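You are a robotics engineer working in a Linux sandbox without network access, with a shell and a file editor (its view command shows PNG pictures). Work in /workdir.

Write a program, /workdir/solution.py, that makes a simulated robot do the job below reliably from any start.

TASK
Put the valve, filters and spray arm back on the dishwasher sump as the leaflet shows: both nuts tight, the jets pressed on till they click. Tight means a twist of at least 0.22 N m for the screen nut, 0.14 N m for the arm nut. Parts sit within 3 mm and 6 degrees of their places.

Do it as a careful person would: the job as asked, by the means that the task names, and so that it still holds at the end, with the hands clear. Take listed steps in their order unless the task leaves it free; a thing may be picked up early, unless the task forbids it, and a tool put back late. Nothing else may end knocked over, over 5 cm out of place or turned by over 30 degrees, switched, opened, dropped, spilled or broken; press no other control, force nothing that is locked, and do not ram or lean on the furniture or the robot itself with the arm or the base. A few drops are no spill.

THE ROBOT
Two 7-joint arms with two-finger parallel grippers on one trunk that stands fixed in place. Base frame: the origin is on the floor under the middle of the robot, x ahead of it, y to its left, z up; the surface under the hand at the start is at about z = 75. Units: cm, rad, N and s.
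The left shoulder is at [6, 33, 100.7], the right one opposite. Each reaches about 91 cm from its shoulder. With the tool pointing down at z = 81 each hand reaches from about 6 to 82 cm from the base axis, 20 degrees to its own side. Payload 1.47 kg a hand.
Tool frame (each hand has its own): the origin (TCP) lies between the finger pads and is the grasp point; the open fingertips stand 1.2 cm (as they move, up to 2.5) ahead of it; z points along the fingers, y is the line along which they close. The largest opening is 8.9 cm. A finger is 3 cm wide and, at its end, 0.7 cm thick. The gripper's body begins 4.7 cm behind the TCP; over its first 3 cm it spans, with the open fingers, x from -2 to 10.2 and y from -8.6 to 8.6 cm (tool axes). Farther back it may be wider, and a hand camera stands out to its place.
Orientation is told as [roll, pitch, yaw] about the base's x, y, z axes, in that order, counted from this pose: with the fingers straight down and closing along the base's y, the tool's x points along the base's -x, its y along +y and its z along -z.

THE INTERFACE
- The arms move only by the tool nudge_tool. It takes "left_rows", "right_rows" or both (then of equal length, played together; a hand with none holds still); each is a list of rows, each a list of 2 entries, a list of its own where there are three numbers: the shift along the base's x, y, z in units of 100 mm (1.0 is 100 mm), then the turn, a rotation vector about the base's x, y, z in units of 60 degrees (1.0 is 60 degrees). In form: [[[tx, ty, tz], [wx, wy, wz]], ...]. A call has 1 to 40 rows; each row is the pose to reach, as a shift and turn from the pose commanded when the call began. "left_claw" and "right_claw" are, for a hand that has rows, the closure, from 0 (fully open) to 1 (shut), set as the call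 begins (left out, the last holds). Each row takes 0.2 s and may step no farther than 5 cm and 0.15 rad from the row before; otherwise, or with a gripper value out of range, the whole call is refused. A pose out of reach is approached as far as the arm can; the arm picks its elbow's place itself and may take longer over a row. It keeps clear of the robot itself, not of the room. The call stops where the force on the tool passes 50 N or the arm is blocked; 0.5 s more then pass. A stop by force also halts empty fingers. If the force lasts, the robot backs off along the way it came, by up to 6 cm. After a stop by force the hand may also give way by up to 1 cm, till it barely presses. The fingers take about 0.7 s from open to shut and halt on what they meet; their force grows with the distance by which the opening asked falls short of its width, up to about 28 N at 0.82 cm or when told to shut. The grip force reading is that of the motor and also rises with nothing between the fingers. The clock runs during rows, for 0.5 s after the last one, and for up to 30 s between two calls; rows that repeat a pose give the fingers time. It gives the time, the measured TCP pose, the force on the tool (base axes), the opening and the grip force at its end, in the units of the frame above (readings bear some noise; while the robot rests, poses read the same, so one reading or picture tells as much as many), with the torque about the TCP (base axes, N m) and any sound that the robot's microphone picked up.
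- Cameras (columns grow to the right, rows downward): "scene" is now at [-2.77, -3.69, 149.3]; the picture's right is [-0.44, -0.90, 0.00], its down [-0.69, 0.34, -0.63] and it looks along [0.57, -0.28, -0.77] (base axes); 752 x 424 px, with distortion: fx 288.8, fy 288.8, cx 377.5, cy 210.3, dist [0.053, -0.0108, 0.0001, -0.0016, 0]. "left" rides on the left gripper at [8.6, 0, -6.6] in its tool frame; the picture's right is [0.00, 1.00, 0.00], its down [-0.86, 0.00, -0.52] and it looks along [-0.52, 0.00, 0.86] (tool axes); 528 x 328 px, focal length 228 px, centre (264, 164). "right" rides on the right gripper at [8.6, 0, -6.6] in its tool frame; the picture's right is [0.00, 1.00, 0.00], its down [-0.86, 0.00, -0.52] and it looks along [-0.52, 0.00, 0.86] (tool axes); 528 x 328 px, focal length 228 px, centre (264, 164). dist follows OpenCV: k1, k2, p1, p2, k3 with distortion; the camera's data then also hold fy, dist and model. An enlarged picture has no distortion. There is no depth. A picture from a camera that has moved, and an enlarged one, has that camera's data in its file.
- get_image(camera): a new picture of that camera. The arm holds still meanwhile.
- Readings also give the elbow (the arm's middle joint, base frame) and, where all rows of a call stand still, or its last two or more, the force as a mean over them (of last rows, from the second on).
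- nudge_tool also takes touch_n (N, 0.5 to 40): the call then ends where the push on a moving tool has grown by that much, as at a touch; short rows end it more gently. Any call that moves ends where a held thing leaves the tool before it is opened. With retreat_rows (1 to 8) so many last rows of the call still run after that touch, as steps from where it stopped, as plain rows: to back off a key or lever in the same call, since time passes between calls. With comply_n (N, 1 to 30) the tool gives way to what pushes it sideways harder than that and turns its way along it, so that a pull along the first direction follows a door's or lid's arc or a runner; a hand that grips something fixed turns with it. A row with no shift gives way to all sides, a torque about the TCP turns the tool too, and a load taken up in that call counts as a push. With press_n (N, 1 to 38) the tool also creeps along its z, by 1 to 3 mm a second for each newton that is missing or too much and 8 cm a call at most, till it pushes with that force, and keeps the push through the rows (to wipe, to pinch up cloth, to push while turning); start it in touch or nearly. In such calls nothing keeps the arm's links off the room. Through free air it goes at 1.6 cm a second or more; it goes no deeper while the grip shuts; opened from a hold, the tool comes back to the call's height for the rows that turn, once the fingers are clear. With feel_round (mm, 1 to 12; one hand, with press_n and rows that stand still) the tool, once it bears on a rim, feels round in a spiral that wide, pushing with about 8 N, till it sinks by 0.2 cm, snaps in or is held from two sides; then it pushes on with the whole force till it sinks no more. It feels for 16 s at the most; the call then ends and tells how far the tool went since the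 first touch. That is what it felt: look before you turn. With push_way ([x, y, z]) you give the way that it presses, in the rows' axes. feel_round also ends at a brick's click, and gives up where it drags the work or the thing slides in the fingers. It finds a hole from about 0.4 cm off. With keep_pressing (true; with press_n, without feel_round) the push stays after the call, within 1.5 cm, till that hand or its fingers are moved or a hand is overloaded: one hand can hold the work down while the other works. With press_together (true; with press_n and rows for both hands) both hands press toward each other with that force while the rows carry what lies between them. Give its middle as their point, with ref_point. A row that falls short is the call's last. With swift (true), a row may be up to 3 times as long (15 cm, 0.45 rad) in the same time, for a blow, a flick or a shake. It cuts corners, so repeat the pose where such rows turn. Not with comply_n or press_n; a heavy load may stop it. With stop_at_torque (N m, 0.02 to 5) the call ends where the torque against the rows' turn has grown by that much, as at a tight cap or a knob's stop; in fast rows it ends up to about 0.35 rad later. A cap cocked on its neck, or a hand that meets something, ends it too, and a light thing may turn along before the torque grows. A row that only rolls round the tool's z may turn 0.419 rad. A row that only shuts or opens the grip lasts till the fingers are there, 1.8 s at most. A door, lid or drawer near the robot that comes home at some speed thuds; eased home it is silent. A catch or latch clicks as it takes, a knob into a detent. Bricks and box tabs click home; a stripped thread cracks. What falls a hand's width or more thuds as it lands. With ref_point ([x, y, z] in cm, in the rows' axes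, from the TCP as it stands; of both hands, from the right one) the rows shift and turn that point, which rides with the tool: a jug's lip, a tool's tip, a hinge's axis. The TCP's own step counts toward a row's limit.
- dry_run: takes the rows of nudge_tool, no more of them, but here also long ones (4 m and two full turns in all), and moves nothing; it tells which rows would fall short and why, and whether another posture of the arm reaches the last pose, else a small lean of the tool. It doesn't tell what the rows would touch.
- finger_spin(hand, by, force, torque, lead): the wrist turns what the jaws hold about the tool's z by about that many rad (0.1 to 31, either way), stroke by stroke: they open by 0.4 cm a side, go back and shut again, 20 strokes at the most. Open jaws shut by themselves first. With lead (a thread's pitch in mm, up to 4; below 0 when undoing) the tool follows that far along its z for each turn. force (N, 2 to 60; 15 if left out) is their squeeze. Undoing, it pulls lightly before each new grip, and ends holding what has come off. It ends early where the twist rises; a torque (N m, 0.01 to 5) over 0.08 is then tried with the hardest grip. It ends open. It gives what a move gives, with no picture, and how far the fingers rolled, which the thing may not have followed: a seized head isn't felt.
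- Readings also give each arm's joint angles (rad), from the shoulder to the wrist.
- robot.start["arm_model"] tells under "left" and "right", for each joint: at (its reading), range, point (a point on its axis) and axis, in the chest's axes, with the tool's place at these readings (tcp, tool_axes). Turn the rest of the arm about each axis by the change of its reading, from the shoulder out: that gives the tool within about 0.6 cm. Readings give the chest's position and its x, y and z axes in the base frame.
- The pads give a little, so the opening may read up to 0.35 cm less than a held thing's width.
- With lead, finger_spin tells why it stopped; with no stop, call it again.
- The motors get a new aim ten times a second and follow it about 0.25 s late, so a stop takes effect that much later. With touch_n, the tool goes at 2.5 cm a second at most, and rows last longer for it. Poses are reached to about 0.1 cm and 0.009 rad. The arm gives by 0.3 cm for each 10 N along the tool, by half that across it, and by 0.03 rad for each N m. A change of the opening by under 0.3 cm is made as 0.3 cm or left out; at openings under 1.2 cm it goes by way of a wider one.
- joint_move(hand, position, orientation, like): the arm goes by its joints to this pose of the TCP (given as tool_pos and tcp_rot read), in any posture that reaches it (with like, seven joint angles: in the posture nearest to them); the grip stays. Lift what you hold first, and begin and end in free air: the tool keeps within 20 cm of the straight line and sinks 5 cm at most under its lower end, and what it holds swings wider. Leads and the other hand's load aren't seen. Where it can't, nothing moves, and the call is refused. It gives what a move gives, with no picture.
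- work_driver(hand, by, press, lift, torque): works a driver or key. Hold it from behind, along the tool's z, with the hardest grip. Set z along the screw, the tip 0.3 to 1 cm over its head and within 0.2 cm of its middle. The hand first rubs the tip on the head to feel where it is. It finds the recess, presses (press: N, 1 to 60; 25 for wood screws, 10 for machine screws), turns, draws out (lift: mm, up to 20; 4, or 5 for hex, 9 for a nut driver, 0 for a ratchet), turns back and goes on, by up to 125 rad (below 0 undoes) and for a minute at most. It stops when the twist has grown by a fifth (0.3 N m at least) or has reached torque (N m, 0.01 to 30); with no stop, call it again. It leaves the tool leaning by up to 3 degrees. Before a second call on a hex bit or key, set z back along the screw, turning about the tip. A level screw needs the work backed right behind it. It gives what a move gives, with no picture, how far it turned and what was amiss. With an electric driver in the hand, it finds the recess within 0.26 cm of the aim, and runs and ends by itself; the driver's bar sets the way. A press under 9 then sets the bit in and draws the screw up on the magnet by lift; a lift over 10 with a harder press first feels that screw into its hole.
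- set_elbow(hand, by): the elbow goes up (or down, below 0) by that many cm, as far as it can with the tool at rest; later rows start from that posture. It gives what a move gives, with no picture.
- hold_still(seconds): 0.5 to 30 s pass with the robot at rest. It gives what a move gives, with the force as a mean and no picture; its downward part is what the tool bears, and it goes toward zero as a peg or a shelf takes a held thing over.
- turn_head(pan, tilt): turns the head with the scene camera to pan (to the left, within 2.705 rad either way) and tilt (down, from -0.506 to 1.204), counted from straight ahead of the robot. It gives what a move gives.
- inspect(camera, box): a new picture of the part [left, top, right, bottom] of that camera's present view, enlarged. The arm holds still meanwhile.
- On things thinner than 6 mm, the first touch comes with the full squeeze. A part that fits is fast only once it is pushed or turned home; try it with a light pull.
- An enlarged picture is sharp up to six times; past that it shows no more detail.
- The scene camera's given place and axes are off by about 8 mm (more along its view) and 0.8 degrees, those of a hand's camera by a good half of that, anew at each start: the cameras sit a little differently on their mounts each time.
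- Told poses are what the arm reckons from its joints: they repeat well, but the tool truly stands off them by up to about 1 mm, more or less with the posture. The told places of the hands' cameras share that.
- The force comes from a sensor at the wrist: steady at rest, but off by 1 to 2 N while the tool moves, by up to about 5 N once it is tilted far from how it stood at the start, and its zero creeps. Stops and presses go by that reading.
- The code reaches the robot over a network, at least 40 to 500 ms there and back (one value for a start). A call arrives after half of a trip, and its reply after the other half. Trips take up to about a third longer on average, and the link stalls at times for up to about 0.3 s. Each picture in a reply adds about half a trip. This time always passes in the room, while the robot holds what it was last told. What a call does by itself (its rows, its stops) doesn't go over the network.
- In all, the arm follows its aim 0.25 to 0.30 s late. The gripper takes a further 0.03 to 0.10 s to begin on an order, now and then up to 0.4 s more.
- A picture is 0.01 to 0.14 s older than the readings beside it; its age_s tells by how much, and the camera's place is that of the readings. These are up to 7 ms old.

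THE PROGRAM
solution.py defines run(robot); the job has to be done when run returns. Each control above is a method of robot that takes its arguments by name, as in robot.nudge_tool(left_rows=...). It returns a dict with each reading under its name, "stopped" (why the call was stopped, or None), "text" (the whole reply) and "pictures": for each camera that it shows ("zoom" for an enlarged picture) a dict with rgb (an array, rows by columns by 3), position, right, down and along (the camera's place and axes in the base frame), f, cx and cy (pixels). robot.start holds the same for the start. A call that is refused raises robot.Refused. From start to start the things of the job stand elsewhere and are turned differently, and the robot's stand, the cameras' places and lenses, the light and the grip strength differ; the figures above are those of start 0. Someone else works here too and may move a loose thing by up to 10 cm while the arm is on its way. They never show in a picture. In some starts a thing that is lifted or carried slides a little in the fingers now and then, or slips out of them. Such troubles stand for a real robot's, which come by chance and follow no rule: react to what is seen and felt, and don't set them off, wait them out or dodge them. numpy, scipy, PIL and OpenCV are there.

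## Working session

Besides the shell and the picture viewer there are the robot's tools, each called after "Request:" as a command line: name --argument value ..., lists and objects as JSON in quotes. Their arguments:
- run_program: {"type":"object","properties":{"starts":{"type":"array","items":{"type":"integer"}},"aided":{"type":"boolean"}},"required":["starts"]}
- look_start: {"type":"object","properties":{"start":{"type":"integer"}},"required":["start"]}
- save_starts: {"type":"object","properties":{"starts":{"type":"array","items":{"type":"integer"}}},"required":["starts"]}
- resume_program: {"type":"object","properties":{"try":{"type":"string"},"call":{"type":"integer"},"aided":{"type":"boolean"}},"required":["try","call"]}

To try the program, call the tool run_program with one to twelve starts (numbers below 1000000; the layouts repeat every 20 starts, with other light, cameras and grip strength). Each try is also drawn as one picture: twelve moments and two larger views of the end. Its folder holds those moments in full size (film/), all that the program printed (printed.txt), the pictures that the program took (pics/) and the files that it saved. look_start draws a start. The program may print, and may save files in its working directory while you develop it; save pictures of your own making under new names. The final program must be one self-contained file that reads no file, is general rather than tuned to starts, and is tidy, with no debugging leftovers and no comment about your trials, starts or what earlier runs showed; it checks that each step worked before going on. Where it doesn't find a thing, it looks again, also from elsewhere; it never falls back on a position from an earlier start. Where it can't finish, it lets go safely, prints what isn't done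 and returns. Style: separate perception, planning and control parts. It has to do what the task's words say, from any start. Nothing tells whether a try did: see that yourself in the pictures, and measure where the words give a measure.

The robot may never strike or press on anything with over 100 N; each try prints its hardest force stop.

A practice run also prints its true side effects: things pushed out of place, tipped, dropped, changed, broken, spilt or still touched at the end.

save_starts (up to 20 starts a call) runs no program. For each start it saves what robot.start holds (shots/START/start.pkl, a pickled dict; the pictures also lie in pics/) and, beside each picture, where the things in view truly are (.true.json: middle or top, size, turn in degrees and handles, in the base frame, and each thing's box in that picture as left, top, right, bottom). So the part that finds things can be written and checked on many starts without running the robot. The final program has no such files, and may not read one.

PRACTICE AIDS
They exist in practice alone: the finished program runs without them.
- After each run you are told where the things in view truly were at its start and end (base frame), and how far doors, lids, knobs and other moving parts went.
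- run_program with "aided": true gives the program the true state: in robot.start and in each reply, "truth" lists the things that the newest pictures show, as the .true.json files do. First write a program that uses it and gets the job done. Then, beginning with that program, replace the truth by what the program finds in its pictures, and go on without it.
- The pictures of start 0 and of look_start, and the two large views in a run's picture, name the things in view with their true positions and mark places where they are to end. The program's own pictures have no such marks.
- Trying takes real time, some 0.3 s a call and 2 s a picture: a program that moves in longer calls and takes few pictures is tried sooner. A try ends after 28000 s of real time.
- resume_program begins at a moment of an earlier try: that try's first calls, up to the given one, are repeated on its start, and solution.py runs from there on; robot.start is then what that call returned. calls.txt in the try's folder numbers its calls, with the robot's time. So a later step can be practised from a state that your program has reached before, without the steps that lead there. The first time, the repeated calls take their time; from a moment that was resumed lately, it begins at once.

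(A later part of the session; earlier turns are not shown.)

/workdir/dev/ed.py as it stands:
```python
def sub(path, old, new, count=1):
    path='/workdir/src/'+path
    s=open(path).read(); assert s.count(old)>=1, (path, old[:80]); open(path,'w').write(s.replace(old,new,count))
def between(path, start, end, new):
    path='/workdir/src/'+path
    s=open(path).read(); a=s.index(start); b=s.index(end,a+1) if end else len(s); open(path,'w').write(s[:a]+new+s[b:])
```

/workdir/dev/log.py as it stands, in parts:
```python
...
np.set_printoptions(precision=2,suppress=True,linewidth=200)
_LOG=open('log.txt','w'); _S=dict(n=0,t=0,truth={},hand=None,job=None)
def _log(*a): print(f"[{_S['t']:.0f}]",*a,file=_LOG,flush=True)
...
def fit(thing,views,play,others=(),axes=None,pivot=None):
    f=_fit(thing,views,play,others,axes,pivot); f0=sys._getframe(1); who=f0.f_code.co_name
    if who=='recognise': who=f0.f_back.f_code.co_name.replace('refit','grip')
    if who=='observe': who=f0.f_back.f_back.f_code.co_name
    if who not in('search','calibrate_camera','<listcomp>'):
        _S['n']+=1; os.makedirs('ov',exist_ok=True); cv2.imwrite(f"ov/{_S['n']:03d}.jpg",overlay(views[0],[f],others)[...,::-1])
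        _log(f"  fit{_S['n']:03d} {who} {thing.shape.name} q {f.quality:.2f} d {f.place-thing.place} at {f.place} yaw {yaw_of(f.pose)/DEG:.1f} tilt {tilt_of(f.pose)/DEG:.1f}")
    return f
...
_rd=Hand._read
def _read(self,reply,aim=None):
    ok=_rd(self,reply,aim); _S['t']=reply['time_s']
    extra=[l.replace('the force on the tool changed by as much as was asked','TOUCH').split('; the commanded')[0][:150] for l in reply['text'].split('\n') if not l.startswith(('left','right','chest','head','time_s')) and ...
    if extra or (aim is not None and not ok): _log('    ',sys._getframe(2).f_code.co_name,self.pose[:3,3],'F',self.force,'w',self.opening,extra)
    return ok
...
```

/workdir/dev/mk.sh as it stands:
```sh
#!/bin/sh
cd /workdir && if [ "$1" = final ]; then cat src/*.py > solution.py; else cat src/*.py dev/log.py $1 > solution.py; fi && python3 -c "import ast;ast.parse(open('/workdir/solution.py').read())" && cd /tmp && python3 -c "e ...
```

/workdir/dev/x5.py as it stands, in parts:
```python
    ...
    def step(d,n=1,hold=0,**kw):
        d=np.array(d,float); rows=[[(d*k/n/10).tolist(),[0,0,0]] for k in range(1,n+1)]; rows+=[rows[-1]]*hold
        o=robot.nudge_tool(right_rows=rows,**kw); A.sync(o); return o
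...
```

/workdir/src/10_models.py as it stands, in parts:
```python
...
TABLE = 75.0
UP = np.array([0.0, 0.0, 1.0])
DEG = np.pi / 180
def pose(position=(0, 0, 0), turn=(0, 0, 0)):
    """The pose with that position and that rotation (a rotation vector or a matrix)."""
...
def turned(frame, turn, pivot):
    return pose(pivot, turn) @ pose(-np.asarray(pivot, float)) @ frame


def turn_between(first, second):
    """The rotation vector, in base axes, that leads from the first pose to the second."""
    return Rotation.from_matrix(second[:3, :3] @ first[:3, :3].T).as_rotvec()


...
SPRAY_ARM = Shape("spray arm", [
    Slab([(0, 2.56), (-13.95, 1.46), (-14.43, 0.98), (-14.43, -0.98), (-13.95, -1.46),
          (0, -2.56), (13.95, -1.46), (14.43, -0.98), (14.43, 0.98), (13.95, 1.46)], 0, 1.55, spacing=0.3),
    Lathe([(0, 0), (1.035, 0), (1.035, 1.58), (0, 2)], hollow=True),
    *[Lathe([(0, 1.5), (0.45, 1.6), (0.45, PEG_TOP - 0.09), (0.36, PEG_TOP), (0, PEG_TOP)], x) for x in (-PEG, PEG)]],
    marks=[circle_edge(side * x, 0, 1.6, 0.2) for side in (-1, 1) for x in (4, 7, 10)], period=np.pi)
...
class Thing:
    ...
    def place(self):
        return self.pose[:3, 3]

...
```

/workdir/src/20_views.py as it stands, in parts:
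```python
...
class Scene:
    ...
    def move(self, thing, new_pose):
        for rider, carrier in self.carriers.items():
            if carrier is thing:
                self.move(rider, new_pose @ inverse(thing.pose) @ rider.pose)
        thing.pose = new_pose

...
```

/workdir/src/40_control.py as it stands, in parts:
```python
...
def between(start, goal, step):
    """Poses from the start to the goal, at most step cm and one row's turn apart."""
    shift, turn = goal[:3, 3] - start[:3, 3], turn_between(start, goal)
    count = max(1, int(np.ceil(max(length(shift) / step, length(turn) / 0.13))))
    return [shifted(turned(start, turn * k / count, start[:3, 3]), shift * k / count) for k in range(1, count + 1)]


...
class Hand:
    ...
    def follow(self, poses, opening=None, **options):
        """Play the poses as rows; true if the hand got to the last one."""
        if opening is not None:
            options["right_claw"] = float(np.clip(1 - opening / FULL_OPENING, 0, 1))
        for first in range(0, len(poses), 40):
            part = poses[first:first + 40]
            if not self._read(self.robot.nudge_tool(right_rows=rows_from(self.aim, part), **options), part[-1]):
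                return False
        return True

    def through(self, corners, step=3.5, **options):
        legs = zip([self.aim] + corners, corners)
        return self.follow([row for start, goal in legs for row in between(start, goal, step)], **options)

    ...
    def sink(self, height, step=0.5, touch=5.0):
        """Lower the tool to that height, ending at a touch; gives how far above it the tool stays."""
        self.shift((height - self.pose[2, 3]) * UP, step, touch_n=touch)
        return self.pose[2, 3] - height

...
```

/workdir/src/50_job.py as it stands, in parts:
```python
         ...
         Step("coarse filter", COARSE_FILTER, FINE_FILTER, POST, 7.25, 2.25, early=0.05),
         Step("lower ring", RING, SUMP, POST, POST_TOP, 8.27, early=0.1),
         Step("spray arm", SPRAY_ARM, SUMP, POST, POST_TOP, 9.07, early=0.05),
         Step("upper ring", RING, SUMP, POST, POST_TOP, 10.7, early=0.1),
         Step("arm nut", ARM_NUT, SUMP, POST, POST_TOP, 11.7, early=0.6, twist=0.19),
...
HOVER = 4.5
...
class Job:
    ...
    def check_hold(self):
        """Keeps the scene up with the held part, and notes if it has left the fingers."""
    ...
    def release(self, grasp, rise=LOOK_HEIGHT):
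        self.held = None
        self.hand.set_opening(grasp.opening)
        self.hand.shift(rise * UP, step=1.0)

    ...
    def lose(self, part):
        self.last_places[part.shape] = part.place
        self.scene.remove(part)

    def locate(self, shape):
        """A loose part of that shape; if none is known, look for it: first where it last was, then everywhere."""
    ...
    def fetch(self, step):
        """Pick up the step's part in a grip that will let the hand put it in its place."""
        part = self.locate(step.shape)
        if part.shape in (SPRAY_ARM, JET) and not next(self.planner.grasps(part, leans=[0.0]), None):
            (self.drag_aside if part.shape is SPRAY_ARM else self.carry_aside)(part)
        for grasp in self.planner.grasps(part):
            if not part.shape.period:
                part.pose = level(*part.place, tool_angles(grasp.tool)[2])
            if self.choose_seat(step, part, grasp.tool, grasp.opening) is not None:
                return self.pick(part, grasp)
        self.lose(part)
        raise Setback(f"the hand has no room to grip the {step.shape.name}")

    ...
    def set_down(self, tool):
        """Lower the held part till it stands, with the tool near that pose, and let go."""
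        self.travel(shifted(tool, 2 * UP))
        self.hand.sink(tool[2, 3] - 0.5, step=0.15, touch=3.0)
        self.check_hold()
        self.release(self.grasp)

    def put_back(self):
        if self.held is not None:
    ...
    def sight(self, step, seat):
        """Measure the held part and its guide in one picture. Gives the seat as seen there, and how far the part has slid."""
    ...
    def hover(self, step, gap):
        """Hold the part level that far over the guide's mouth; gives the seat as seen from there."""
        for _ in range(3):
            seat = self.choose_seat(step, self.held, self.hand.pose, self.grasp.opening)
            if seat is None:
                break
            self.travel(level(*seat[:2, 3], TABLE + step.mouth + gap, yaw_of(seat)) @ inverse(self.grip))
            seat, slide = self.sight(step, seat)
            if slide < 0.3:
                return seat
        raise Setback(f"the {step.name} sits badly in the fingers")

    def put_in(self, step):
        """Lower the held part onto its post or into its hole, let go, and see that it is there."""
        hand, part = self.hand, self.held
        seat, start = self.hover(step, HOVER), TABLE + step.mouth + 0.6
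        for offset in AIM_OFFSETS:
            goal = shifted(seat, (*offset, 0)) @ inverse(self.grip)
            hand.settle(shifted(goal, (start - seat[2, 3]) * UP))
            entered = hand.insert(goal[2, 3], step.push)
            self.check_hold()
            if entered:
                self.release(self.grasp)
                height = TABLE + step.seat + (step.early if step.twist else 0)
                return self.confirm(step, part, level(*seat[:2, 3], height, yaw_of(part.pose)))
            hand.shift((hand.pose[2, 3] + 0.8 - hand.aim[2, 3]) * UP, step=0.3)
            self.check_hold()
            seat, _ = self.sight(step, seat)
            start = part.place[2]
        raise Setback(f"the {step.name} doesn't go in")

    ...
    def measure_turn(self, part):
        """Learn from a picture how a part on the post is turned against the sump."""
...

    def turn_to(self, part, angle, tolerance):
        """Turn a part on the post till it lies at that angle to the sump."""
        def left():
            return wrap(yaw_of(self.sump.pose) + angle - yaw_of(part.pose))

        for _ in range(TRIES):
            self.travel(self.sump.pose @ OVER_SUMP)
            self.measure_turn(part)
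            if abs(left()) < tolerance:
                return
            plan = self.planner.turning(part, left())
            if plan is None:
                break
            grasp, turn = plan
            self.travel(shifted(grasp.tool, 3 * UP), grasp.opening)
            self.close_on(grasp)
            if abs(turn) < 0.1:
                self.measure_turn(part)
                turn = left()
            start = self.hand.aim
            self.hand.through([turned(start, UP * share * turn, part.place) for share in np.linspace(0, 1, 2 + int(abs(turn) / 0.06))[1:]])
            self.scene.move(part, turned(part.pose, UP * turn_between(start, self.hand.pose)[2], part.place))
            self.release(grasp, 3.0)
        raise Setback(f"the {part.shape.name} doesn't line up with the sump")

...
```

```bash
cd /workdir && awk '/take lower ring/{f=1} f' runs/027_start1/log.txt | cut -c1-190 | sed -n '72,110p'; for s in 5 0 6; do echo == $s; grep -E "take|sink|press ->|TOUCH|stopped|SETBACK|heard" runs/027_start$s/log.txt | grep -vE "sink -> -?0\.(0|1[0-4])" | cut -c1-150; done
```

```text
[613] set_down
[613]         truth thrust ring [ 45.  -26.6  77.6] 150.0 20
[619]         truth thrust ring [ 45.  -26.6  76. ] 150.0 20
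[622]      through [ 45.03 -26.69  78.04] F [0.4 0.2 1.2] w 3.48 ['stopped in row 13 (right hand): TOUCH']
[622]      sink -> 0.96 [ 45.03 -26.69  78.04] [  0.  -1. 135.] F [0.4 0.2 1.2] w 3.48
[622]         truth thrust ring [ 44.7 -26.5  75.4] 150.0 0
[626] pick ring
[630]   fit088 pick ring q 0.48 d [0.15 0.02 0.  ] at [ 45.01 -26.5   75.54] yaw 180.0 tilt 0.0
[630] close_on
[635]      sink -> -0.1 [ 45.08 -26.5   78.  ] [  0.   0. 180.] F [0.4 0.1 1.2] w 5.21
[635]         truth thrust ring [ 45.  -25.4  75.4] 152.0 0
[636]      set_opening [ 45.2  -26.54  78.23] F [0.6 0.1 1. ] w 0.0 ['stops so far: 1, the hardest at 50 N', 'stopped in row 1 (right hand): the force on the tool passed its limit at 50 N (t
[636]         truth thrust ring [ 45.1 -24.8  75.4] 151.0 0
[638]      set_opening [ 45.16 -26.52  78.29] F [0.5 0.1 0.8] w 5.21 ['stops so far: 1, the hardest at 50 N']
[640]      through [ 45.17 -26.51  84.82] F [0.4 0.3 0.8] w 5.21 ['stops so far: 1, the hardest at 50 N']
[640] !! SETBACK the fingers didn't get hold
[640] take lower ring
[640] pick ring
[642]      through [ 45.05 -26.45  84.56] F [0.5 0.3 0.9] w 5.21 ['stops so far: 1, the hardest at 50 N']
[642]   fit089 pick ring q 0.48 d [0.39 1.57 0.  ] at [ 45.4  -24.93  75.54] yaw 180.0 tilt 0.0
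[642] close_on
[643]      settle [ 45.48 -24.92  84.52] F [0.4 0.3 0.9] w 5.21 ['stops so far: 1, the hardest at 50 N']
[644]      settle [ 45.37 -24.87  84.53] F [0.6 0.1 0.9] w 5.21 ['stops so far: 1, the hardest at 50 N']
[648]      through [ 45.37 -24.93  78.12] F [0.5 0.5 0.8] w 5.21 ['stops so far: 1, the hardest at 50 N']
[648]      sink -> 0.01 [ 45.37 -24.93  78.12] [   0.    0. -180.] F [0.5 0.5 0.8] w 5.21
[649]      set_opening [ 45.44 -24.98  78.29] F [0.5 0.4 1.4] w 1.0 ['stops so far: 2, the hardest at 50 N', 'stopped in row 1 (right hand): the force on the tool passed its limit at 50 N (t
[651]      set_opening [ 45.49 -24.89  78.32] F [0.6 0.2 1. ] w 5.21 ['stops so far: 2, the hardest at 50 N']
[652]      through [ 45.46 -24.94  84.87] F [0.5 0.3 0.6] w 5.21 ['stops so far: 2, the hardest at 50 N']
[652] !! SETBACK the fingers didn't get hold
[652] take lower ring
[652] pick ring
[654]      through [ 45.36 -24.91  84.57] F [0.4 0.5 0.8] w 5.21 ['stops so far: 2, the hardest at 50 N']
[654]   fit090 pick ring q 0.48 d [0.11 0.06 0.  ] at [ 45.51 -24.87  75.54] yaw 180.0 tilt 0.0
[654] close_on
[656]      settle [ 45.51 -24.87  84.49] F [0.1 0.2 0.9] w 5.21 ['stops so far: 2, the hardest at 50 N']
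[657]      settle [ 45.51 -24.87  84.58] F [0.3 0.5 0.8] w 5.21 ['stops so far: 2, the hardest at 50 N']
[660]      through [ 45.5  -24.83  78.1 ] F [0.3 0.3 1.2] w 5.21 ['stops so far: 2, the hardest at 50 N']
[660]      sink -> -0.01 [ 45.5  -24.83  78.1 ] [  0.   0. 180.] F [0.3 0.3 1.2] w 5.21
[662]      set_opening [ 45.47 -24.84  78.24] F [0.2 0.4 4.2] w 0.0 ['stops so far: 2, the hardest at 50 N']
== 5
[80] take valve
[140] take screen
[204] take screen nut
[369]      <genexpr> [ 64.49 -29.97  84.49] F [-0.2 -0.3  0.4] w 7.36 ['fingers rolled: 0.017', 'strokes: 2', 'stopped: the twist at the wrist rose to
[376] take fine filter
[408] take coarse filter
[444] take lower ring
[468]      through [ 64.74 -30.    90.18] F [-0.2  0.1  0.4] w 3.61 ['stopped in row 9 (right hand): TOUCH']
[468]      sink -> 4.27 [ 64.74 -30.    90.18] [ -0.   0. 180.] F [-0.2  0.1  0.4] w 3.61
[473]      press -> True [ 64.66 -29.96  89.66] [ -0.   0. 180.] F [-0.1 -0.2  0.2] w 3.61
[483] take spray arm
[515] take upper ring
[548] take arm nut
[692]      <genexpr> [ 64.54 -29.99  89.97] F [0.2 0.  0.5] w 5.8 ['fingers rolled: 5.376', 'strokes: 4', 'stopped: the twist at the wrist rose to the
[701] take first jet
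[736]      press [ 51.69 -30.03  87.78] F [1.3 0.1 8.2] w 1.99 ['heard: snap']
[736]      press -> True [ 51.69 -30.03  87.78] [  0.   0. -90.] F [1.3 0.1 8.2] w 1.99
[744] take second jet
[828]      press [ 51.71 -29.98  87.75] F [-0.9  0.1  8.5] w 1.96 ['heard: snap']
[828]      press -> True [ 51.71 -29.98  87.75] [  0.  -0. -90.] F [-0.9  0.1  8.5] w 1.96
== 0
[76] take valve
[133] take screen
[166]      through [ 63.21 -35.03  85.99] F [-0.2 -0.1 -0.9] w 4.39 ['stopped in row 40 (right hand): TOUCH']
[166]      sink -> 0.59 [ 63.21 -35.03  85.99] [  -0.   26. -180.] F [-0.2 -0.1 -0.9] w 4.39
[174]      press -> True [ 63.15 -35.1   85.37] [ -0.  26. 180.] F [ 0.6 -0.2 -1.8] w 4.39
[294] take screen nut
[454]      <genexpr> [ 69.63 -35.11  84.55] F [ 0.7  0.2 -0.5] w 7.39 ['fingers rolled: 0.017', 'strokes: 2', 'stopped: the twist at the wrist rose to
[461] take fine filter
[492] take coarse filter
[526] take lower ring
[557] take spray arm
[582]      through [ 69.62 -35.08  89.5 ] F [-2.   0.8 -1.3] w 5.21 ['stopped in row 15 (right hand): TOUCH']
[582]      sink -> 2.4 [ 69.62 -35.08  89.5 ] [  -0.    1. -180.] F [-2.   0.8 -1.3] w 5.21
[587]      press -> True [ 69.6  -35.05  88.89] [  -0.    1. -180.] F [-2.3  0.6  1.2] w 5.21
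[595] take upper ring
[626] take arm nut
[651]      sink -> 0.41 [ 69.56 -35.08  90.65] [   0.    1. -178.] F [2.5 0.7 4.4] w 3.89
[652]      press -> True [ 69.66 -35.05  90.29] [   0.    1. -178.] F [3.6 0.7 1.9] w 3.89
[765]      <genexpr> [ 69.54 -35.12  90.03] F [ 0.9  0.2 -0.2] w 5.81 ['fingers rolled: 5.219', 'strokes: 4', 'stopped: the twist at the wrist rose to
[773] take first jet
[809]      press [ 56.68 -35.07  87.55] F [0.7 0.4 8.8] w 1.95 ['heard: snap']
[809]      press -> True [ 56.68 -35.07  87.55] [  1.  -0. -89.] F [0.7 0.4 8.8] w 1.95
[815] take second jet
[904]      press [ 56.71 -35.34  87.88] F [0.1 0.  7.2] w 2.01 ['heard: snap']
[904]      press -> True [ 56.71 -35.34  87.88] [ -0.   0. -89.] F [0.1 0.  7.2] w 2.01
== 6
[77] take valve
[136] take screen
[197] take screen nut
[357]      <genexpr> [ 69.56 -24.93  84.47] F [ 0.4 -0.1 -0.1] w 7.36 ['fingers rolled: 0.122', 'strokes: 2', 'stopped: the twist at the wrist rose to
[364] take fine filter
[394] take coarse filter
[426] take lower ring
[456] take spray arm
[498]      through [ 69.44 -24.91  89.29] F [-2.3  0.2 -1.4] w 5.2 ['stopped in row 17 (right hand): TOUCH']
[498]      sink -> 2.17 [ 69.44 -24.91  89.29] [  0.  -0. 180.] F [-2.3  0.2 -1.4] w 5.2
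[502]      press -> True [ 69.41 -24.91  88.75] [  0.   0. 180.] F [ 0.3  0.  -1.8] w 5.2
[508] take upper ring
[546] take arm nut
[693]      <genexpr> [ 69.52 -24.96  89.73] F [0.4 0.1 0. ] w 6.0 ['fingers rolled: 5.934', 'strokes: 5', 'stopped: the twist at the wrist rose to the
[699] take first jet
[733]      press [ 56.64 -24.92  87.79] F [-0.9  0.2  8.3] w 1.96 ['heard: snap']
[733]      press -> True [ 56.64 -24.92  87.79] [  1.   1. -90.] F [-0.9  0.2  8.3] w 1.96
[740] take second jet
[821]      through [ 56.01 -11.99  78.26] F [ 0.7 -0.4  0.7] w 1.96 ['stopped in row 17 (right hand): TOUCH']
[821]      sink -> 0.5 [ 56.01 -11.99  78.26] [ -0.  25. 180.] F [ 0.7 -0.4  0.7] w 1.96
[855]      press [ 56.66 -24.95  87.65] F [ 0.  -0.1  8.2] w 2.0 ['heard: snap']
[855]      press -> True [ 56.66 -24.95  87.65] [  1.   0. -90.] F [ 0.  -0.1  8.2] w 2.0
```

```bash
cd /workdir && awk '/take screen$/{f=1} /take screen nut/{f=0} f' runs/027_start0/log.txt | cut -c1-150 | sed -n '5,70p'; head -5 runs/027_start0/calls.txt | cut -c1-200
```

```text
[144]      sink -> -0.07 [ 86.33 -31.83  78.22] [ -0.  22. 156.] F [ 0.7  0.2 -0.7] w 5.97
[146]      close_on -> None [ 86.36 -31.75  78.26] [ -0.  22. 156.] F [ 0.6  0.  -0.2] w 4.39
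[146]   fit009 grip screen q 0.65 d [-0.02 -0.02  0.01] at [ 92.15 -34.3   75.01] yaw 156.7 tilt 0.3
[146] put_in screen
[146]         truth filter screen [ 71.9 -35.1  92.7] 0.0 3
[151]   fit010 grip screen q 0.53 d [-0.13 -0.02 -0.42] at [ 69.39 -35.17  91.85] yaw -179.5 tilt 3.1
[151]   fit011 grip screen q 0.37 d [-0.26  0.12 -0.17] at [ 69.26 -35.03  92.1 ] yaw -178.3 tilt 0.3
[151]   fit012 grip screen q 0.53 d [ 0.13 -0.14 -0.25] at [ 69.38 -35.17  91.85] yaw -179.5 tilt 3.0
[151]   fit013 grip screen q 0.53 d [-0.13 -0.   -0.4 ] at [ 69.39 -35.14  91.86] yaw -179.5 tilt 3.4
[151]   fit014 sight sump q 0.74 d [0.01 0.08 0.  ] at [ 69.59 -35.04  75.01] yaw 0.4 tilt 0.0
[151]         truth filter screen [ 72.1 -35.   93.3] 0.0 0
[154]   fit015 grip screen q 0.56 d [-0.02  0.01 -0.01] at [ 69.61 -35.07  92.35] yaw -179.5 tilt 0.3
[154]   fit016 grip screen q 0.56 d [-0.03  0.01 -0.01] at [ 69.6  -35.07  92.36] yaw -179.5 tilt 0.0
[154]   fit017 grip screen q 0.56 d [-0.02  0.   -0.02] at [ 69.62 -35.08  92.35] yaw -179.6 tilt 0.4
[154]   fit018 sight sump q 0.53 d [0.07 0.04 0.  ] at [ 69.65 -35.08  75.01] yaw 0.4 tilt 0.0
[154]         truth filter screen [ 72.1 -35.   89.4] 0.0 0
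[158]         truth filter screen [ 72.1 -35.   83.8] 0.0 1
[166]      through [ 63.21 -35.03  85.99] F [-0.2 -0.1 -0.9] w 4.39 ['stopped in row 40 (right hand): TOUCH']
[166]      sink -> 0.59 [ 63.21 -35.03  85.99] [  -0.   26. -180.] F [-0.2 -0.1 -0.9] w 4.39
[170]         truth filter screen [ 72.  -35.1  83.5] 0.0 1
[173]         truth filter screen [ 72.  -35.   83.2] 0.0 1
[174]      press -> True [ 63.15 -35.1   85.37] [ -0.  26. 180.] F [ 0.6 -0.2 -1.8] w 4.39
[175]      sink -> -0.01 [ 63.15 -35.1   85.39] [ -0.  26. 180.] F [ 0.6 -0.3 -1.8] w 4.39
[175]         truth filter screen [ 72.  -35.   82.1] 0.0 0
[179]   fit019 confirm screen q 0.39 d [-0.11 -0.04  0.04] at [ 69.53 -35.13  81.19] yaw -179.6 tilt 0.0
[179] turn_to screen
[182]   fit020 measure_turn sump q 0.59 d [ 0.04 -0.02  0.  ] at [ 69.62 -35.14  75.01] yaw 0.5 tilt 0.0
[182]   fit021 measure_turn screen q 0.47 d [-0.12 -0.11  0.  ] at [ 69.52 -35.19  81.15] yaw -179.5 tilt 0.0
[185] close_on
[190]      sink -> -0.06 [ 63.61 -35.17  83.95] [   0.    0. -180.] F [ 0.8  0.2 -0.4] w 5.91
[191]      close_on -> None [ 63.6  -35.17  83.98] [  -0.    0. -179.] F [ 0.6  0.3 -0.6] w 4.39
[191]         truth filter screen [ 69.5 -32.6  82.2] 91.0 0
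[205]   fit022 measure_turn sump q 0.55 d [ 0.02 -0.01  0.  ] at [ 69.6  -35.13  75.01] yaw 0.5 tilt 0.0
[205]   fit023 measure_turn screen q 0.55 d [-0.03 -0.17  0.  ] at [ 69.62 -35.25  81.15] yaw -89.0 tilt 0.0
[210] close_on
[214]      sink -> -0.09 [ 69.71 -41.11  83.92] [-0. -0. 91.] F [ 0.7  0.1 -0.4] w 5.91
[216]      close_on -> None [ 69.73 -41.11  83.96] [-0.  0. 91.] F [0.1 0.  0.7] w 4.39
[216]         truth filter screen [ 67.1 -35.1  82.2] -179.0 0
[228]   fit024 measure_turn sump q 0.55 d [0.04 0.02 0.  ] at [ 69.62 -35.1   75.01] yaw 0.4 tilt 0.0
[228]   fit025 measure_turn screen q 0.58 d [ 0.04 -0.06  0.  ] at [ 69.69 -35.14  81.15] yaw 1.0 tilt 0.0
[231] close_on
[236]      sink -> 0.01 [ 75.63 -34.95  84.02] [   0.   -0. -179.] F [ 0.5 -0.1 -0.2] w 5.91
[237]      close_on -> None [ 75.66 -34.98  83.99] [  -0.   -0. -179.] F [ 0.7  0.1 -0.3] w 4.39
[237]   fit026 measure_turn sump q 0.46 d [-0.03 -0.05  0.  ] at [ 69.55 -35.17  75.01] yaw 0.4 tilt 0.0
[237]   fit027 measure_turn screen q 0.50 d [ 0.05 -0.06  0.  ] at [ 69.7  -35.14  81.15] yaw 1.2 tilt 0.0
[245]   fit028 measure_turn sump q 0.58 d [0.04 0.02 0.  ] at [ 69.62 -35.1   75.01] yaw 0.4 tilt 0.0
[245]   fit029 measure_turn screen q 0.58 d [0.02 0.03 0.  ] at [ 69.67 -35.05  81.15] yaw 0.0 tilt 0.0
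[248] close_on
[252]      sink -> 0.02 [ 75.69 -35.07  84.03] [  -0.    0. -180.] F [ 0.8  0.3 -0.3] w 5.91
[253]      close_on -> None [ 75.68 -35.06  84.  ] [  -0.    0. -180.] F [ 0.4  0.1 -0.4] w 4.39
[253]   fit030 measure_turn sump q 0.46 d [-0.06 -0.05  0.  ] at [ 69.52 -35.17  75.01] yaw 0.4 tilt 0.0
[253]   fit031 measure_turn screen q 0.49 d [ 0.01 -0.04  0.  ] at [ 69.66 -35.12  81.15] yaw 0.1 tilt 0.0
[260]   fit032 measure_turn sump q 0.57 d [ 0.03 -0.01  0.  ] at [ 69.61 -35.14  75.01] yaw 0.5 tilt 0.0
[260]   fit033 measure_turn screen q 0.57 d [ 0.01 -0.01  0.  ] at [ 69.65 -35.09  81.15] yaw 0.0 tilt 0.0
[264] close_on
[269]      sink -> -0.05 [ 75.72 -35.08  83.96] [ -0.  -0. 180.] F [ 0.8  0.1 -0.6] w 5.91
[270]      close_on -> None [ 75.72 -35.08  83.97] [ -0.  -0. 180.] F [ 0.3  0.4 -0.5] w 4.39
[270]   fit034 measure_turn sump q 0.47 d [-0.04 -0.06  0.  ] at [ 69.54 -35.19  75.01] yaw 0.4 tilt 0.0
[270]   fit035 measure_turn screen q 0.49 d [ 0.05 -0.07  0.  ] at [ 69.7  -35.15  81.15] yaw -0.0 tilt 0.0
[278]   fit036 measure_turn sump q 0.55 d [0.05 0.   0.  ] at [ 69.63 -35.12  75.01] yaw 0.3 tilt 0.0
[278]   fit037 measure_turn screen q 0.59 d [ 0.05 -0.01  0.  ] at [ 69.7  -35.09  81.15] yaw -0.1 tilt 0.0
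[281] close_on
[285]      sink -> 0.03 [ 75.67 -35.1   84.04] [  -0.   -0. -180.] F [ 0.7  0.4 -0.5] w 5.91
[287]      close_on -> None [ 75.67 -35.1   84.06] [  -0.   -0. -180.] F [ 0.8  0.2 -0.4] w 4.39
[287]   fit038 measure_turn sump q 0.42 d [-0.02 -0.06  0.  ] at [ 69.56 -35.18  75.01] yaw 0.4 tilt 0.0
[287]   fit039 measure_turn screen q 0.49 d [ 0.04 -0.07  0.  ] at [ 69.69 -35.15  81.15] yaw -0.0 tilt 0.0
1 3.5 s nudge_tool
2 4.6 s nudge_tool
3 10.0 s joint_move
4 11.3 s nudge_tool
5 11.5 s get_image
```

```bash
cd /workdir && python3 - <<'EOF'
exec(open('/workdir/dev/ed.py').read())
J='50_job.py'
sub(J,'''        self.hand.sink(tool[2, 3] - 0.5, step=0.15, touch=3.0)
        self.check_hold()
        self.release(self.grasp)
''','''        self.hand.sink(tool[2, 3] - 0.5, step=0.15, touch=3.0)
        self.check_hold()
        self.lose(self.held)
        self.release(self.grasp)
''')
sub(J,'''            (self.drag_aside if part.shape is SPRAY_ARM else self.carry_aside)(part)
''','''            (self.drag_aside if part.shape is SPRAY_ARM else self.carry_aside)(part)
            part = self.locate(step.shape)
''')
sub(J,'8.27, early=0.1)','8.27, early=0.1, push=4.0)'); sub(J,'10.7, early=0.1)','10.7, early=0.1, push=4.0)')
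sub(J,'''            seat, _ = self.sight(step, seat)
            start = part.place[2]
''','''            seat, slide = self.sight(step, seat)
            start = part.place[2]
            if slide > 0.3:
                seat, start = self.hover(step, HOVER), TABLE + step.mouth + 0.6
''')
sub('40_control.py','''                break
        return False

    def screw(''','''                break
        return self.pose[2, 3] < height + 0.3

    def screw(''')
between(J,'''            if abs(turn) < 0.1:
                self.measure_turn(part)''','''            self.release(grasp, 3.0)''','''            if abs(turn) > 0.1:
                self.turn_by(part, turn)
            for _ in range(5 if abs(left()) < 0.1 else 0):
                self.measure_turn(part)
                if abs(left()) < tolerance / 2:
                    break
                self.turn_by(part, left())
''')
sub(J,'''    def turn_to(self''','''    def turn_by(self, part, turn):
        start, shares = self.hand.aim, np.linspace(0, 1, 2 + int(abs(turn) / 0.06))[1:]
        self.hand.through([turned(start, UP * share * turn, part.place) for share in shares])
        self.scene.move(part, turned(part.pose, UP * turn_between(start, self.hand.pose)[2], part.place))

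    def turn_to(self''')
s=open('dev/log.py').read()
s=s.replace("'head','time_s'))","'head','time_s','stops so far'))")
s=s.replace("    ok=_rd(self,reply,aim); _S['t']=reply['time_s']\n","    ok=_rd(self,reply,aim); _S['t']=reply['time_s']\n    if aim is not None: print(f\"{_S['t']:.1f}\",sys._getframe(2).f_code.co_name,int(ok),*np.r_[aim[:3,3],self.pose[:3,3]-aim[:3,3],turn_between(aim,self.pose)/DEG,self.force,self.opening].round(3),file=_TR,flush=True)\n")
s=s.replace("_LOG=open('log.txt','w');","_LOG=open('log.txt','w'); _TR=open('trace.txt','w');")
s=s.replace("    if who not in('search'","    if who=='grip' and len(np.nonzero(play)[0])<4 and play[1]==0: return f\n    if who not in('search'")
open('dev/log.py','w').write(s)
EOF
dev/mk.sh
```

```text
ok
```

Request:
run_program --starts '[1,2,3,4,7,8,9,10,11,12]' --aided true

```text
start 1: the program ran to its end; ended at 960 s after 347 calls; force stops 0; side effects: none; picture: runs/028_start1/film.png
truly, at the start (base frame, cm): check valve middle [40.1, -16.3, 76.3], turned 35.0 degrees; filter screen middle [93.0, -28.8, 75.9], turned 8.0 degrees; fine filter middle [50.0, -33.6, 77.8], turned -179.0 degrees; coarse filter middle [38.2, -26.9, 78.0], turned -86.0 degrees; thrust ring middle [45.2, -26.5, 75.4], turned 143.0 degrees; spray arm middle [67.7, -12.7, 76.1], turned -179.0 degrees; thrust ring middle [39.6, -42.2, 75.4], turned -122.0 degrees; screen nut middle [45.5, -54.4, 75.9], turned 135.0 degrees; arm nut middle [34.2, -10.7, 76.0], turned -85.0 degrees; spray jet middle [51.5, -22.0, 75.7], turned 126.0 degrees; spray jet middle [47.7, -8.1, 75.7], turned 162.0 degrees; dishwasher leaflet middle [75.1, -50.2, 88.3], turned -174.0 degrees; dishwasher sump middle [67.0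, -27.2, 81.4], turned -180.0 degrees
truly, at the end (base frame, cm): check valve middle [75.0, -21.8, 79.9], turned 32.0 degrees; filter screen middle [67.1, -24.9, 82.1], turned -180.0 degrees; fine filter middle [60.9, -24.9, 79.4], turned -177.0 degrees; coarse filter middle [60.9, -24.9, 80.2], turned 0.0 degrees; thrust ring middle [69.6, -25.0, 83.7], turned -168.0 degrees; spray arm middle [69.5, -25.0, 85.2], turned 0.0 degrees; thrust ring middle [69.5, -25.0, 86.1], turned 59.0 degrees; arm nut middle [69.5, -25.0, 87.7], turned -84.0 degrees; spray jet middle [56.6, -25.1, 86.4], turned 66.0 degrees; spray jet middle [82.3, -24.9, 86.5], turned 71.0 degrees; dishwasher sump middle [67.0, -27.1, 81.4], turned 180.0 degrees; dishwasher leaflet middle [75.1, -50.2, 88.3], turned -174.0 degrees
Done.

start 2: the program ran to its end; ended at 968 s after 310 calls; force stops 0; side effects: none; picture: runs/028_start2/film.png
truly, at the start (base frame, cm): check valve middle [41.0, -11.5, 76.3], turned -171.0 degrees; filter screen middle [90.7, -34.4, 75.9], turned -75.0 degrees; fine filter middle [32.4, -16.2, 77.8], turned 88.0 degrees; coarse filter middle [33.7, -37.7, 78.0], turned 103.0 degrees; thrust ring middle [34.7, -24.5, 75.4], turned 163.0 degrees; spray arm middle [67.0, -17.0, 76.1], turned 180.0 degrees; thrust ring middle [43.1, -19.7, 75.4], turned 138.0 degrees; screen nut middle [50.2, -36.1, 75.9], turned 12.0 degrees; arm nut middle [41.3, -26.5, 76.0], turned 101.0 degrees; spray jet middle [49.7, -23.4, 75.7], turned -82.0 degrees; spray jet middle [49.3, -15.5, 75.7], turned 120.0 degrees; dishwasher sump middle [67.0, -32.2, 81.4], turned -180.0 degrees
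truly, at the end (base frame, cm): check valve middle [75.0, -26.7, 79.9], turned -169.0 degrees; filter screen middle [67.0, -30.0, 82.1], turned -180.0 degrees; fine filter middle [60.9, -30.0, 79.4], turned 87.0 degrees; coarse filter middle [60.9, -30.1, 80.2], turned 179.0 degrees; thrust ring middle [69.6, -30.0, 83.7], turned 164.0 degrees; spray arm middle [69.4, -30.0, 85.2], turned 0.0 degrees; thrust ring middle [69.5, -30.0, 86.1], turned -45.0 degrees; screen nut middle [69.5, -30.0, 82.4], turned 7.0 degrees; arm nut middle [69.5, -30.0, 87.7], turned 113.0 degrees; spray jet middle [56.6, -29.9, 86.5], turned 8.0 degrees; spray jet middle [82.2, -30.0, 86.4], turned 28.0 degrees; dishwasher sump middle [67.0, -32.1, 81.4], turned -180.0 degrees; dishwasher leaflet middle [79.6, -60.7, 88.3], turned 173.0 degrees
Done.

start 3: the program ran to its end; ended at 843 s after 308 calls; force stops 0; side effects: none; picture: runs/028_start3/film.png
truly, at the start (base frame, cm): check valve middle [42.4, -13.9, 76.3], turned 37.0 degrees; filter screen middle [87.6, -28.5, 75.9], turned -5.0 degrees; fine filter middle [43.2, -46.1, 77.8], turned -159.0 degrees; coarse filter middle [28.2, -35.8, 78.0], turned 25.0 degrees; thrust ring middle [28.2, -28.1, 75.4], turned -36.0 degrees; spray arm middle [62.0, -17.0, 76.1], turned 180.0 degrees; thrust ring middle [29.4, -17.3, 75.4], turned -74.0 degrees; screen nut middle [42.6, -31.2, 75.9], turned -33.0 degrees; arm nut middle [36.5, -21.3, 76.0], turned -49.0 degrees; spray jet middle [39.4, -38.4, 75.7], turned 112.0 degrees; spray jet middle [34.4, -31.8, 75.7], turned 62.0 degrees; dishwasher leaflet middle [71.4, -61.1, 88.3], turned -175.0 degrees; dishwasher sump middle [62.0, -32.2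, 81.4], turned -180.0 degrees
truly, at the end (base frame, cm): check valve middle [70.0, -26.8, 79.9], turned 33.0 degrees; filter screen middle [62.0, -30.0, 82.1], turned 180.0 degrees; fine filter middle [55.8, -30.0, 79.4], turned -160.0 degrees; coarse filter middle [55.9, -30.0, 80.2], turned 0.0 degrees; thrust ring middle [64.6, -30.0, 83.7], turned -36.0 degrees; spray arm middle [64.5, -30.0, 85.2], turned 0.0 degrees; thrust ring middle [64.5, -30.0, 86.1], turned 108.0 degrees; screen nut middle [64.5, -30.0, 82.4], turned -36.0 degrees; arm nut middle [64.5, -30.0, 87.7], turned -42.0 degrees; spray jet middle [77.3, -30.1, 86.5], turned 22.0 degrees; spray jet middle [51.7, -29.9, 86.5], turned 152.0 degrees; dishwasher sump middle [62.0, -32.2, 81.4], turned 180.0 degrees; dishwasher leaflet middle [71.4, -61.1, 88.3], turned -175.0 degrees
Done.

start 4: the program ran to its end; ended at 901 s after 327 calls; force stops 0; side effects: none; picture: runs/028_start4/film.png
truly, at the start (base frame, cm): check valve middle [31.0, -39.9, 76.3], turned 35.0 degrees; filter screen middle [93.3, -32.1, 75.9], turned 32.0 degrees; fine filter middle [48.5, -36.9, 77.8], turned -167.0 degrees; coarse filter middle [39.1, -30.9, 78.0], turned 106.0 degrees; thrust ring middle [50.7, -23.6, 75.4], turned 99.0 degrees; spray arm middle [62.8, -10.7, 76.1], turned -175.0 degrees; thrust ring middle [31.7, -9.2, 75.4], turned 165.0 degrees; screen nut middle [37.8, -40.2, 75.9], turned -95.0 degrees; arm nut middle [38.2, -19.8, 76.0], turned -57.0 degrees; spray jet middle [40.6, -50.8, 75.7], turned -73.0 degrees; spray jet middle [31.6, -23.3, 75.7], turned -124.0 degrees; dishwasher sump middle [67.0, -27.2, 81.4], turned -180.0 degrees
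truly, at the end (base frame, cm): filter screen middle [67.0, -24.9, 82.1], turned 180.0 degrees; fine filter middle [60.8, -25.0, 79.4], turned -165.0 degrees; coarse filter middle [60.7, -25.0, 80.2], turned -180.0 degrees; thrust ring middle [69.5, -25.0, 83.7], turned -49.0 degrees; spray arm middle [69.4, -25.0, 85.2], turned 0.0 degrees; thrust ring middle [69.5, -25.0, 86.1], turned -16.0 degrees; screen nut middle [69.5, -25.0, 82.4], turned -113.0 degrees; arm nut middle [69.5, -25.0, 87.7], turned -56.0 degrees; spray jet middle [56.6, -25.0, 86.5], turned 17.0 degrees; spray jet middle [82.2, -25.0, 86.5], turned 144.0 degrees; dishwasher sump middle [67.0, -27.2, 81.4], turned 180.0 degrees; dishwasher leaflet middle [76.8, -56.8, 88.3], turned -177.0 degrees
Done.

start 7: the program ran to its end; ended at 215 s after 80 calls; force stops 0; side effects: wu screen is still touched; picture: runs/028_start7/film.png
truly, at the start (base frame, cm): check valve middle [41.8, -15.5, 76.3], turned 119.0 degrees; filter screen middle [85.8, -31.8, 75.9], turned 96.0 degrees; fine filter middle [40.7, -49.2, 77.8], turned 15.0 degrees; coarse filter middle [26.5, -39.9, 78.0], turned 107.0 degrees; thrust ring middle [33.9, -27.1, 75.4], turned 93.0 degrees; spray arm middle [61.1, -17.8, 76.1], turned -179.0 degrees; thrust ring middle [27.0, -15.8, 75.4], turned 160.0 degrees; screen nut middle [42.8, -35.6, 75.9], turned 22.0 degrees; arm nut middle [34.1, -16.2, 76.0], turned 85.0 degrees; spray jet middle [31.5, -21.4, 75.7], turned 36.0 degrees; spray jet middle [35.6, -42.8, 75.7], turned -76.0 degrees; dishwasher leaflet middle [73.9, -61.7, 88.3], turned -159.0 degrees; dishwasher sump middle [62.0, -32.2, 81.4], turned -180.0 degrees
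truly, at the end (base frame, cm): check valve middle [68.9, -26.4, 79.9], turned 126.0 degrees; filter screen middle [57.5, -29.9, 100.9], turned 180.0 degrees; fine filter middle [40.7, -49.2, 77.8], turned 15.0 degrees; coarse filter middle [26.5, -39.9, 78.0], turned 107.0 degrees; thrust ring middle [33.9, -27.1, 75.4], turned 93.0 degrees; spray arm middle [61.1, -17.8, 76.1], turned -179.0 degrees; thrust ring middle [27.0, -15.8, 75.4], turned 160.0 degrees; screen nut middle [42.8, -35.6, 75.9], turned 22.0 degrees; arm nut middle [34.1, -16.2, 76.0], turned 85.0 degrees; spray jet middle [31.5, -21.4, 75.7], turned 36.0 degrees; spray jet middle [35.6, -42.8, 75.7], turned -76.0 degrees; dishwasher sump middle [61.0, -31.9, 81.4], turned -178.0 degrees; dishwasher leaflet middle [73.9, -61.7, 88.3], turned -159.0 degrees
screen: the screen isn't to be seen on the post
screen: the screen isn't to be seen on the post
screen: the screen isn't to be seen on the post
screen: the screen isn't to be seen on the post
screen: the screen isn't to be seen on the post
screen: the screen isn't to be seen on the post
screen: the screen isn't to be seen on the post
screen: the screen isn't to be seen on the post
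Not done: screen, screen nut, fine filter, coarse filter, lower ring, spray arm, upper ring, arm nut, first jet, second jet, last check

start 8: the program ran to its end; ended at 871 s after 315 calls; force stops 0; side effects: none; picture: runs/028_start8/film.png
truly, at the start (base frame, cm): check valve middle [39.8, -26.0, 76.3], turned -10.0 degrees; filter screen middle [88.5, -33.3, 75.9], turned 35.0 degrees; fine filter middle [35.2, -51.2, 77.8], turned 75.0 degrees; coarse filter middle [43.6, -35.7, 78.0], turned 110.0 degrees; thrust ring middle [25.7, -16.6, 75.4], turned 99.0 degrees; spray arm middle [60.7, -16.6, 76.1], turned 176.0 degrees; thrust ring middle [37.6, -18.5, 75.4], turned -108.0 degrees; screen nut middle [30.7, -23.4, 75.9], turned 180.0 degrees; arm nut middle [28.8, -32.1, 76.0], turned -167.0 degrees; spray jet middle [36.2, -34.2, 75.7], turned -97.0 degrees; spray jet middle [36.8, -42.3, 75.7], turned 49.0 degrees; dishwasher sump middle [62.0, -32.2, 81.4], turned -180.0 degrees; dishwasher leaflet middle [63.1, -61.0, 88.3], turned 166.0 degrees
truly, at the end (base frame, cm): check valve middle [70.0, -26.8, 79.9], turned -11.0 degrees; filter screen middle [62.0, -30.1, 82.1], turned -180.0 degrees; fine filter middle [55.9, -30.0, 79.4], turned 60.0 degrees; coarse filter middle [55.9, -30.0, 80.2], turned 180.0 degrees; thrust ring middle [64.6, -30.0, 83.7], turned 108.0 degrees; spray arm middle [64.5, -30.0, 85.2], turned 1.0 degrees; thrust ring middle [64.5, -30.0, 86.1], turned 75.0 degrees; screen nut middle [64.5, -30.0, 82.4], turned 179.0 degrees; arm nut middle [64.5, -30.0, 87.7], turned -160.0 degrees; spray jet middle [77.3, -29.8, 86.5], turned 173.0 degrees; spray jet middle [51.7, -30.3,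 86.5], turned 138.0 degrees; dishwasher sump middle [62.0, -32.1, 81.4], turned -180.0 degrees; dishwasher leaflet middle [63.1, -61.0, 88.3], turned 166.0 degrees
Done.

start 9: the program ran to its end; ended at 935 s after 363 calls; force stops 0; side effects: none; picture: runs/028_start9/film.png
truly, at the start (base frame, cm): check valve middle [41.8, -10.9, 76.3], turned 41.0 degrees; filter screen middle [91.7, -28.2, 75.9], turned -87.0 degrees; fine filter middle [50.0, -36.3, 77.8], turned 168.0 degrees; coarse filter middle [46.0, -56.1, 78.0], turned 140.0 degrees; thrust ring middle [46.5, -19.5, 75.4], turned 35.0 degrees; spray arm middle [67.4, -10.1, 76.1], turned 177.0 degrees; thrust ring middle [49.5, -27.0, 75.4], turned -167.0 degrees; screen nut middle [36.5, -22.0, 75.9], turned -133.0 degrees; arm nut middle [35.7, -44.5, 76.0], turned 109.0 degrees; spray jet middle [40.6, -15.6, 75.7], turned -165.0 degrees; spray jet middle [37.6, -9.8, 75.7], turned -4.0 degrees; dishwasher sump middle [67.0, -27.2, 81.4], turned -180.0 degrees
truly, at the end (base frame, cm): check valve middle [75.0, -21.8, 79.9], turned 38.0 degrees; filter screen middle [67.0, -24.9, 82.1], turned -180.0 degrees; fine filter middle [60.9, -25.0, 79.4], turned 165.0 degrees; coarse filter middle [61.0, -25.0, 80.2], turned -180.0 degrees; thrust ring middle [69.5, -25.0, 86.1], turned -175.0 degrees; spray arm middle [69.4, -25.0, 85.2], turned -1.0 degrees; thrust ring middle [69.6, -25.0, 83.7], turned -136.0 degrees; screen nut middle [69.5, -25.0, 82.4], turned -144.0 degrees; arm nut middle [69.5, -25.0, 87.7], turned 106.0 degrees; spray jet middle [56.6, -24.8, 86.5], turned -75.0 degrees; spray jet middle [82.3, -25.1, 86.5], turned -95.0 degrees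; dishwasher sump middle [67.0, -27.1, 81.4], turned -180.0 degrees; dishwasher leaflet middle [78.7, -54.4, 88.3], turned 179.0 degrees
Done.

start 10: the program ran to its end; ended at 859 s after 311 calls; force stops 0; side effects: none; picture: runs/028_start10/film.png
truly, at the start (base frame, cm): check valve middle [46.6, -42.7, 76.3], turned 119.0 degrees; filter screen middle [88.8, -38.3, 75.9], turned 73.0 degrees; fine filter middle [35.6, -59.9, 77.8], turned 156.0 degrees; coarse filter middle [43.9, -33.1, 78.0], turned 25.0 degrees; thrust ring middle [32.0, -22.6, 75.4], turned 134.0 degrees; spray arm middle [60.2, -21.4, 76.1], turned -178.0 degrees; thrust ring middle [39.6, -26.3, 75.4], turned 170.0 degrees; screen nut middle [33.8, -34.7, 75.9], turned 101.0 degrees; arm nut middle [32.0, -49.1, 76.0], turned 102.0 degrees; spray jet middle [33.6, -40.3, 75.7], turned 87.0 degrees; spray jet middle [40.3, -42.3, 75.7], turned 128.0 degrees; dishwasher leaflet middle [62.6, -66.6, 88.3], turned -176.0 degrees
truly, at the end (base frame, cm): check valve middle [70.0, -31.8, 79.9], turned 126.0 degrees; filter screen middle [62.1, -35.1, 82.1], turned 180.0 degrees; fine filter middle [55.9, -35.0, 79.4], turned 158.0 degrees; coarse filter middle [55.9, -35.1, 80.2], turned 1.0 degrees; thrust ring middle [64.5, -35.0, 86.1], turned -46.0 degrees; spray arm middle [64.5, -35.0, 85.2], turned 1.0 degrees; thrust ring middle [64.6, -35.0, 83.7], turned 156.0 degrees; screen nut middle [64.5, -35.0, 82.4], turned 97.0 degrees; arm nut middle [64.5, -35.0, 87.7], turned 112.0 degrees; spray jet middle [51.7, -35.2, 86.5], turned 178.0 degrees; spray jet middle [77.3, -34.9, 86.5], turned 53.0 degrees; dishwasher sump middle [62.0, -37.2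, 81.4], turned 180.0 degrees; dishwasher leaflet middle [62.6, -66.6, 88.3], turned -176.0 degrees
Done.

start 11: the program ran to its end; ended at 908 s after 329 calls; force stops 0; side effects: none; picture: runs/028_start11/film.png
truly, at the start (base frame, cm): check valve middle [34.7, -10.0, 76.3], turned -178.0 degrees; filter screen middle [94.1, -24.2, 75.9], turned -21.0 degrees; fine filter middle [48.9, -40.4, 77.8], turned 176.0 degrees; coarse filter middle [35.8, -30.2, 78.0], turned 2.0 degrees; thrust ring middle [39.7, -16.6, 75.4], turned 21.0 degrees; spray arm middle [64.3, -11.5, 76.1], turned 176.0 degrees; thrust ring middle [43.0, -22.8, 75.4], turned 103.0 degrees; screen nut middle [33.0, -47.4, 75.9], turned -175.0 degrees; arm nut middle [29.6, -25.4, 76.0], turned -178.0 degrees; spray jet middle [57.6, -41.6, 75.7], turned -4.0 degrees; spray jet middle [51.7, -25.0, 75.7], turned -177.0 degrees; dishwasher sump middle [67.0, -27.2, 81.4], turned -180.0 degrees
truly, at the end (base frame, cm): check valve middle [75.0, -21.8, 79.9], turned -176.0 degrees; filter screen middle [67.1, -25.0, 82.1], turned 180.0 degrees; fine filter middle [60.9, -25.0, 79.4], turned 171.0 degrees; coarse filter middle [61.0, -25.0, 80.2], turned -2.0 degrees; thrust ring middle [69.5, -25.0, 86.1], turned -159.0 degrees; spray arm middle [69.5, -25.0, 85.2], turned 1.0 degrees; thrust ring middle [69.6, -25.0, 83.7], turned 105.0 degrees; screen nut middle [69.5, -25.0, 82.4], turned 156.0 degrees; arm nut middle [69.5, -25.0, 87.7], turned -173.0 degrees; spray jet middle [82.3, -24.7, 86.5], turned -94.0 degrees; spray jet middle [56.7, -25.3, 86.5], turned 107.0 degrees; dishwasher sump middle [67.0, -27.2, 81.4], turned 180.0 degrees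; dishwasher leaflet middle [63.9, -57.7, 88.3], turned 173.0 degrees
Done.

start 12: the program ran to its end; ended at 973 s after 370 calls; force stops 0; side effects: none; picture: runs/028_start12/film.png
truly, at the start (base frame, cm): check valve middle [50.4, -27.0, 76.3], turned -96.0 degrees; filter screen middle [93.3, -28.1, 75.9], turned 76.0 degrees; fine filter middle [41.7, -16.7, 77.8], turned -74.0 degrees; coarse filter middle [40.9, -45.3, 78.0], turned 73.0 degrees; thrust ring middle [31.7, -24.8, 75.4], turned -90.0 degrees; spray arm middle [66.3, -12.3, 76.1], turned 177.0 degrees; thrust ring middle [33.1, -15.1, 75.4], turned 162.0 degrees; screen nut middle [45.6, -33.2, 75.9], turned -151.0 degrees; arm nut middle [37.8, -27.4, 76.0], turned -5.0 degrees; spray jet middle [36.6, -35.7, 75.7], turned 133.0 degrees; spray jet middle [51.9, -21.5, 75.7], turned -34.0 degrees
truly, at the end (base frame, cm): check valve middle [75.0, -21.8, 79.9], turned -103.0 degrees; filter screen middle [67.1, -25.0, 82.1], turned 180.0 degrees; fine filter middle [60.9, -25.0, 79.4], turned -77.0 degrees; coarse filter middle [60.9, -25.0, 80.2], turned 0.0 degrees; thrust ring middle [69.6, -25.0, 83.7], turned -89.0 degrees; spray arm middle [69.4, -25.0, 85.2], turned 0.0 degrees; thrust ring middle [69.5, -25.0, 86.1], turned -17.0 degrees; screen nut middle [69.5, -25.0, 82.4], turned -143.0 degrees; arm nut middle [69.5, -25.0, 87.7], turned 5.0 degrees; spray jet middle [82.3, -24.9, 86.5], turned 43.0 degrees; spray jet middle [56.6, -25.1, 86.5], turned -96.0 degrees; dishwasher sump middle [67.0, -27.1, 81.4], turned 180.0 degrees; dishwasher leaflet middle [74.8, -52.3, 88.3], turned 179.0 degrees
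screen nut: the fingers didn't get hold
screen nut: the screen nut isn't where it was
arm nut: the arm nut isn't screwed home
Done.
```

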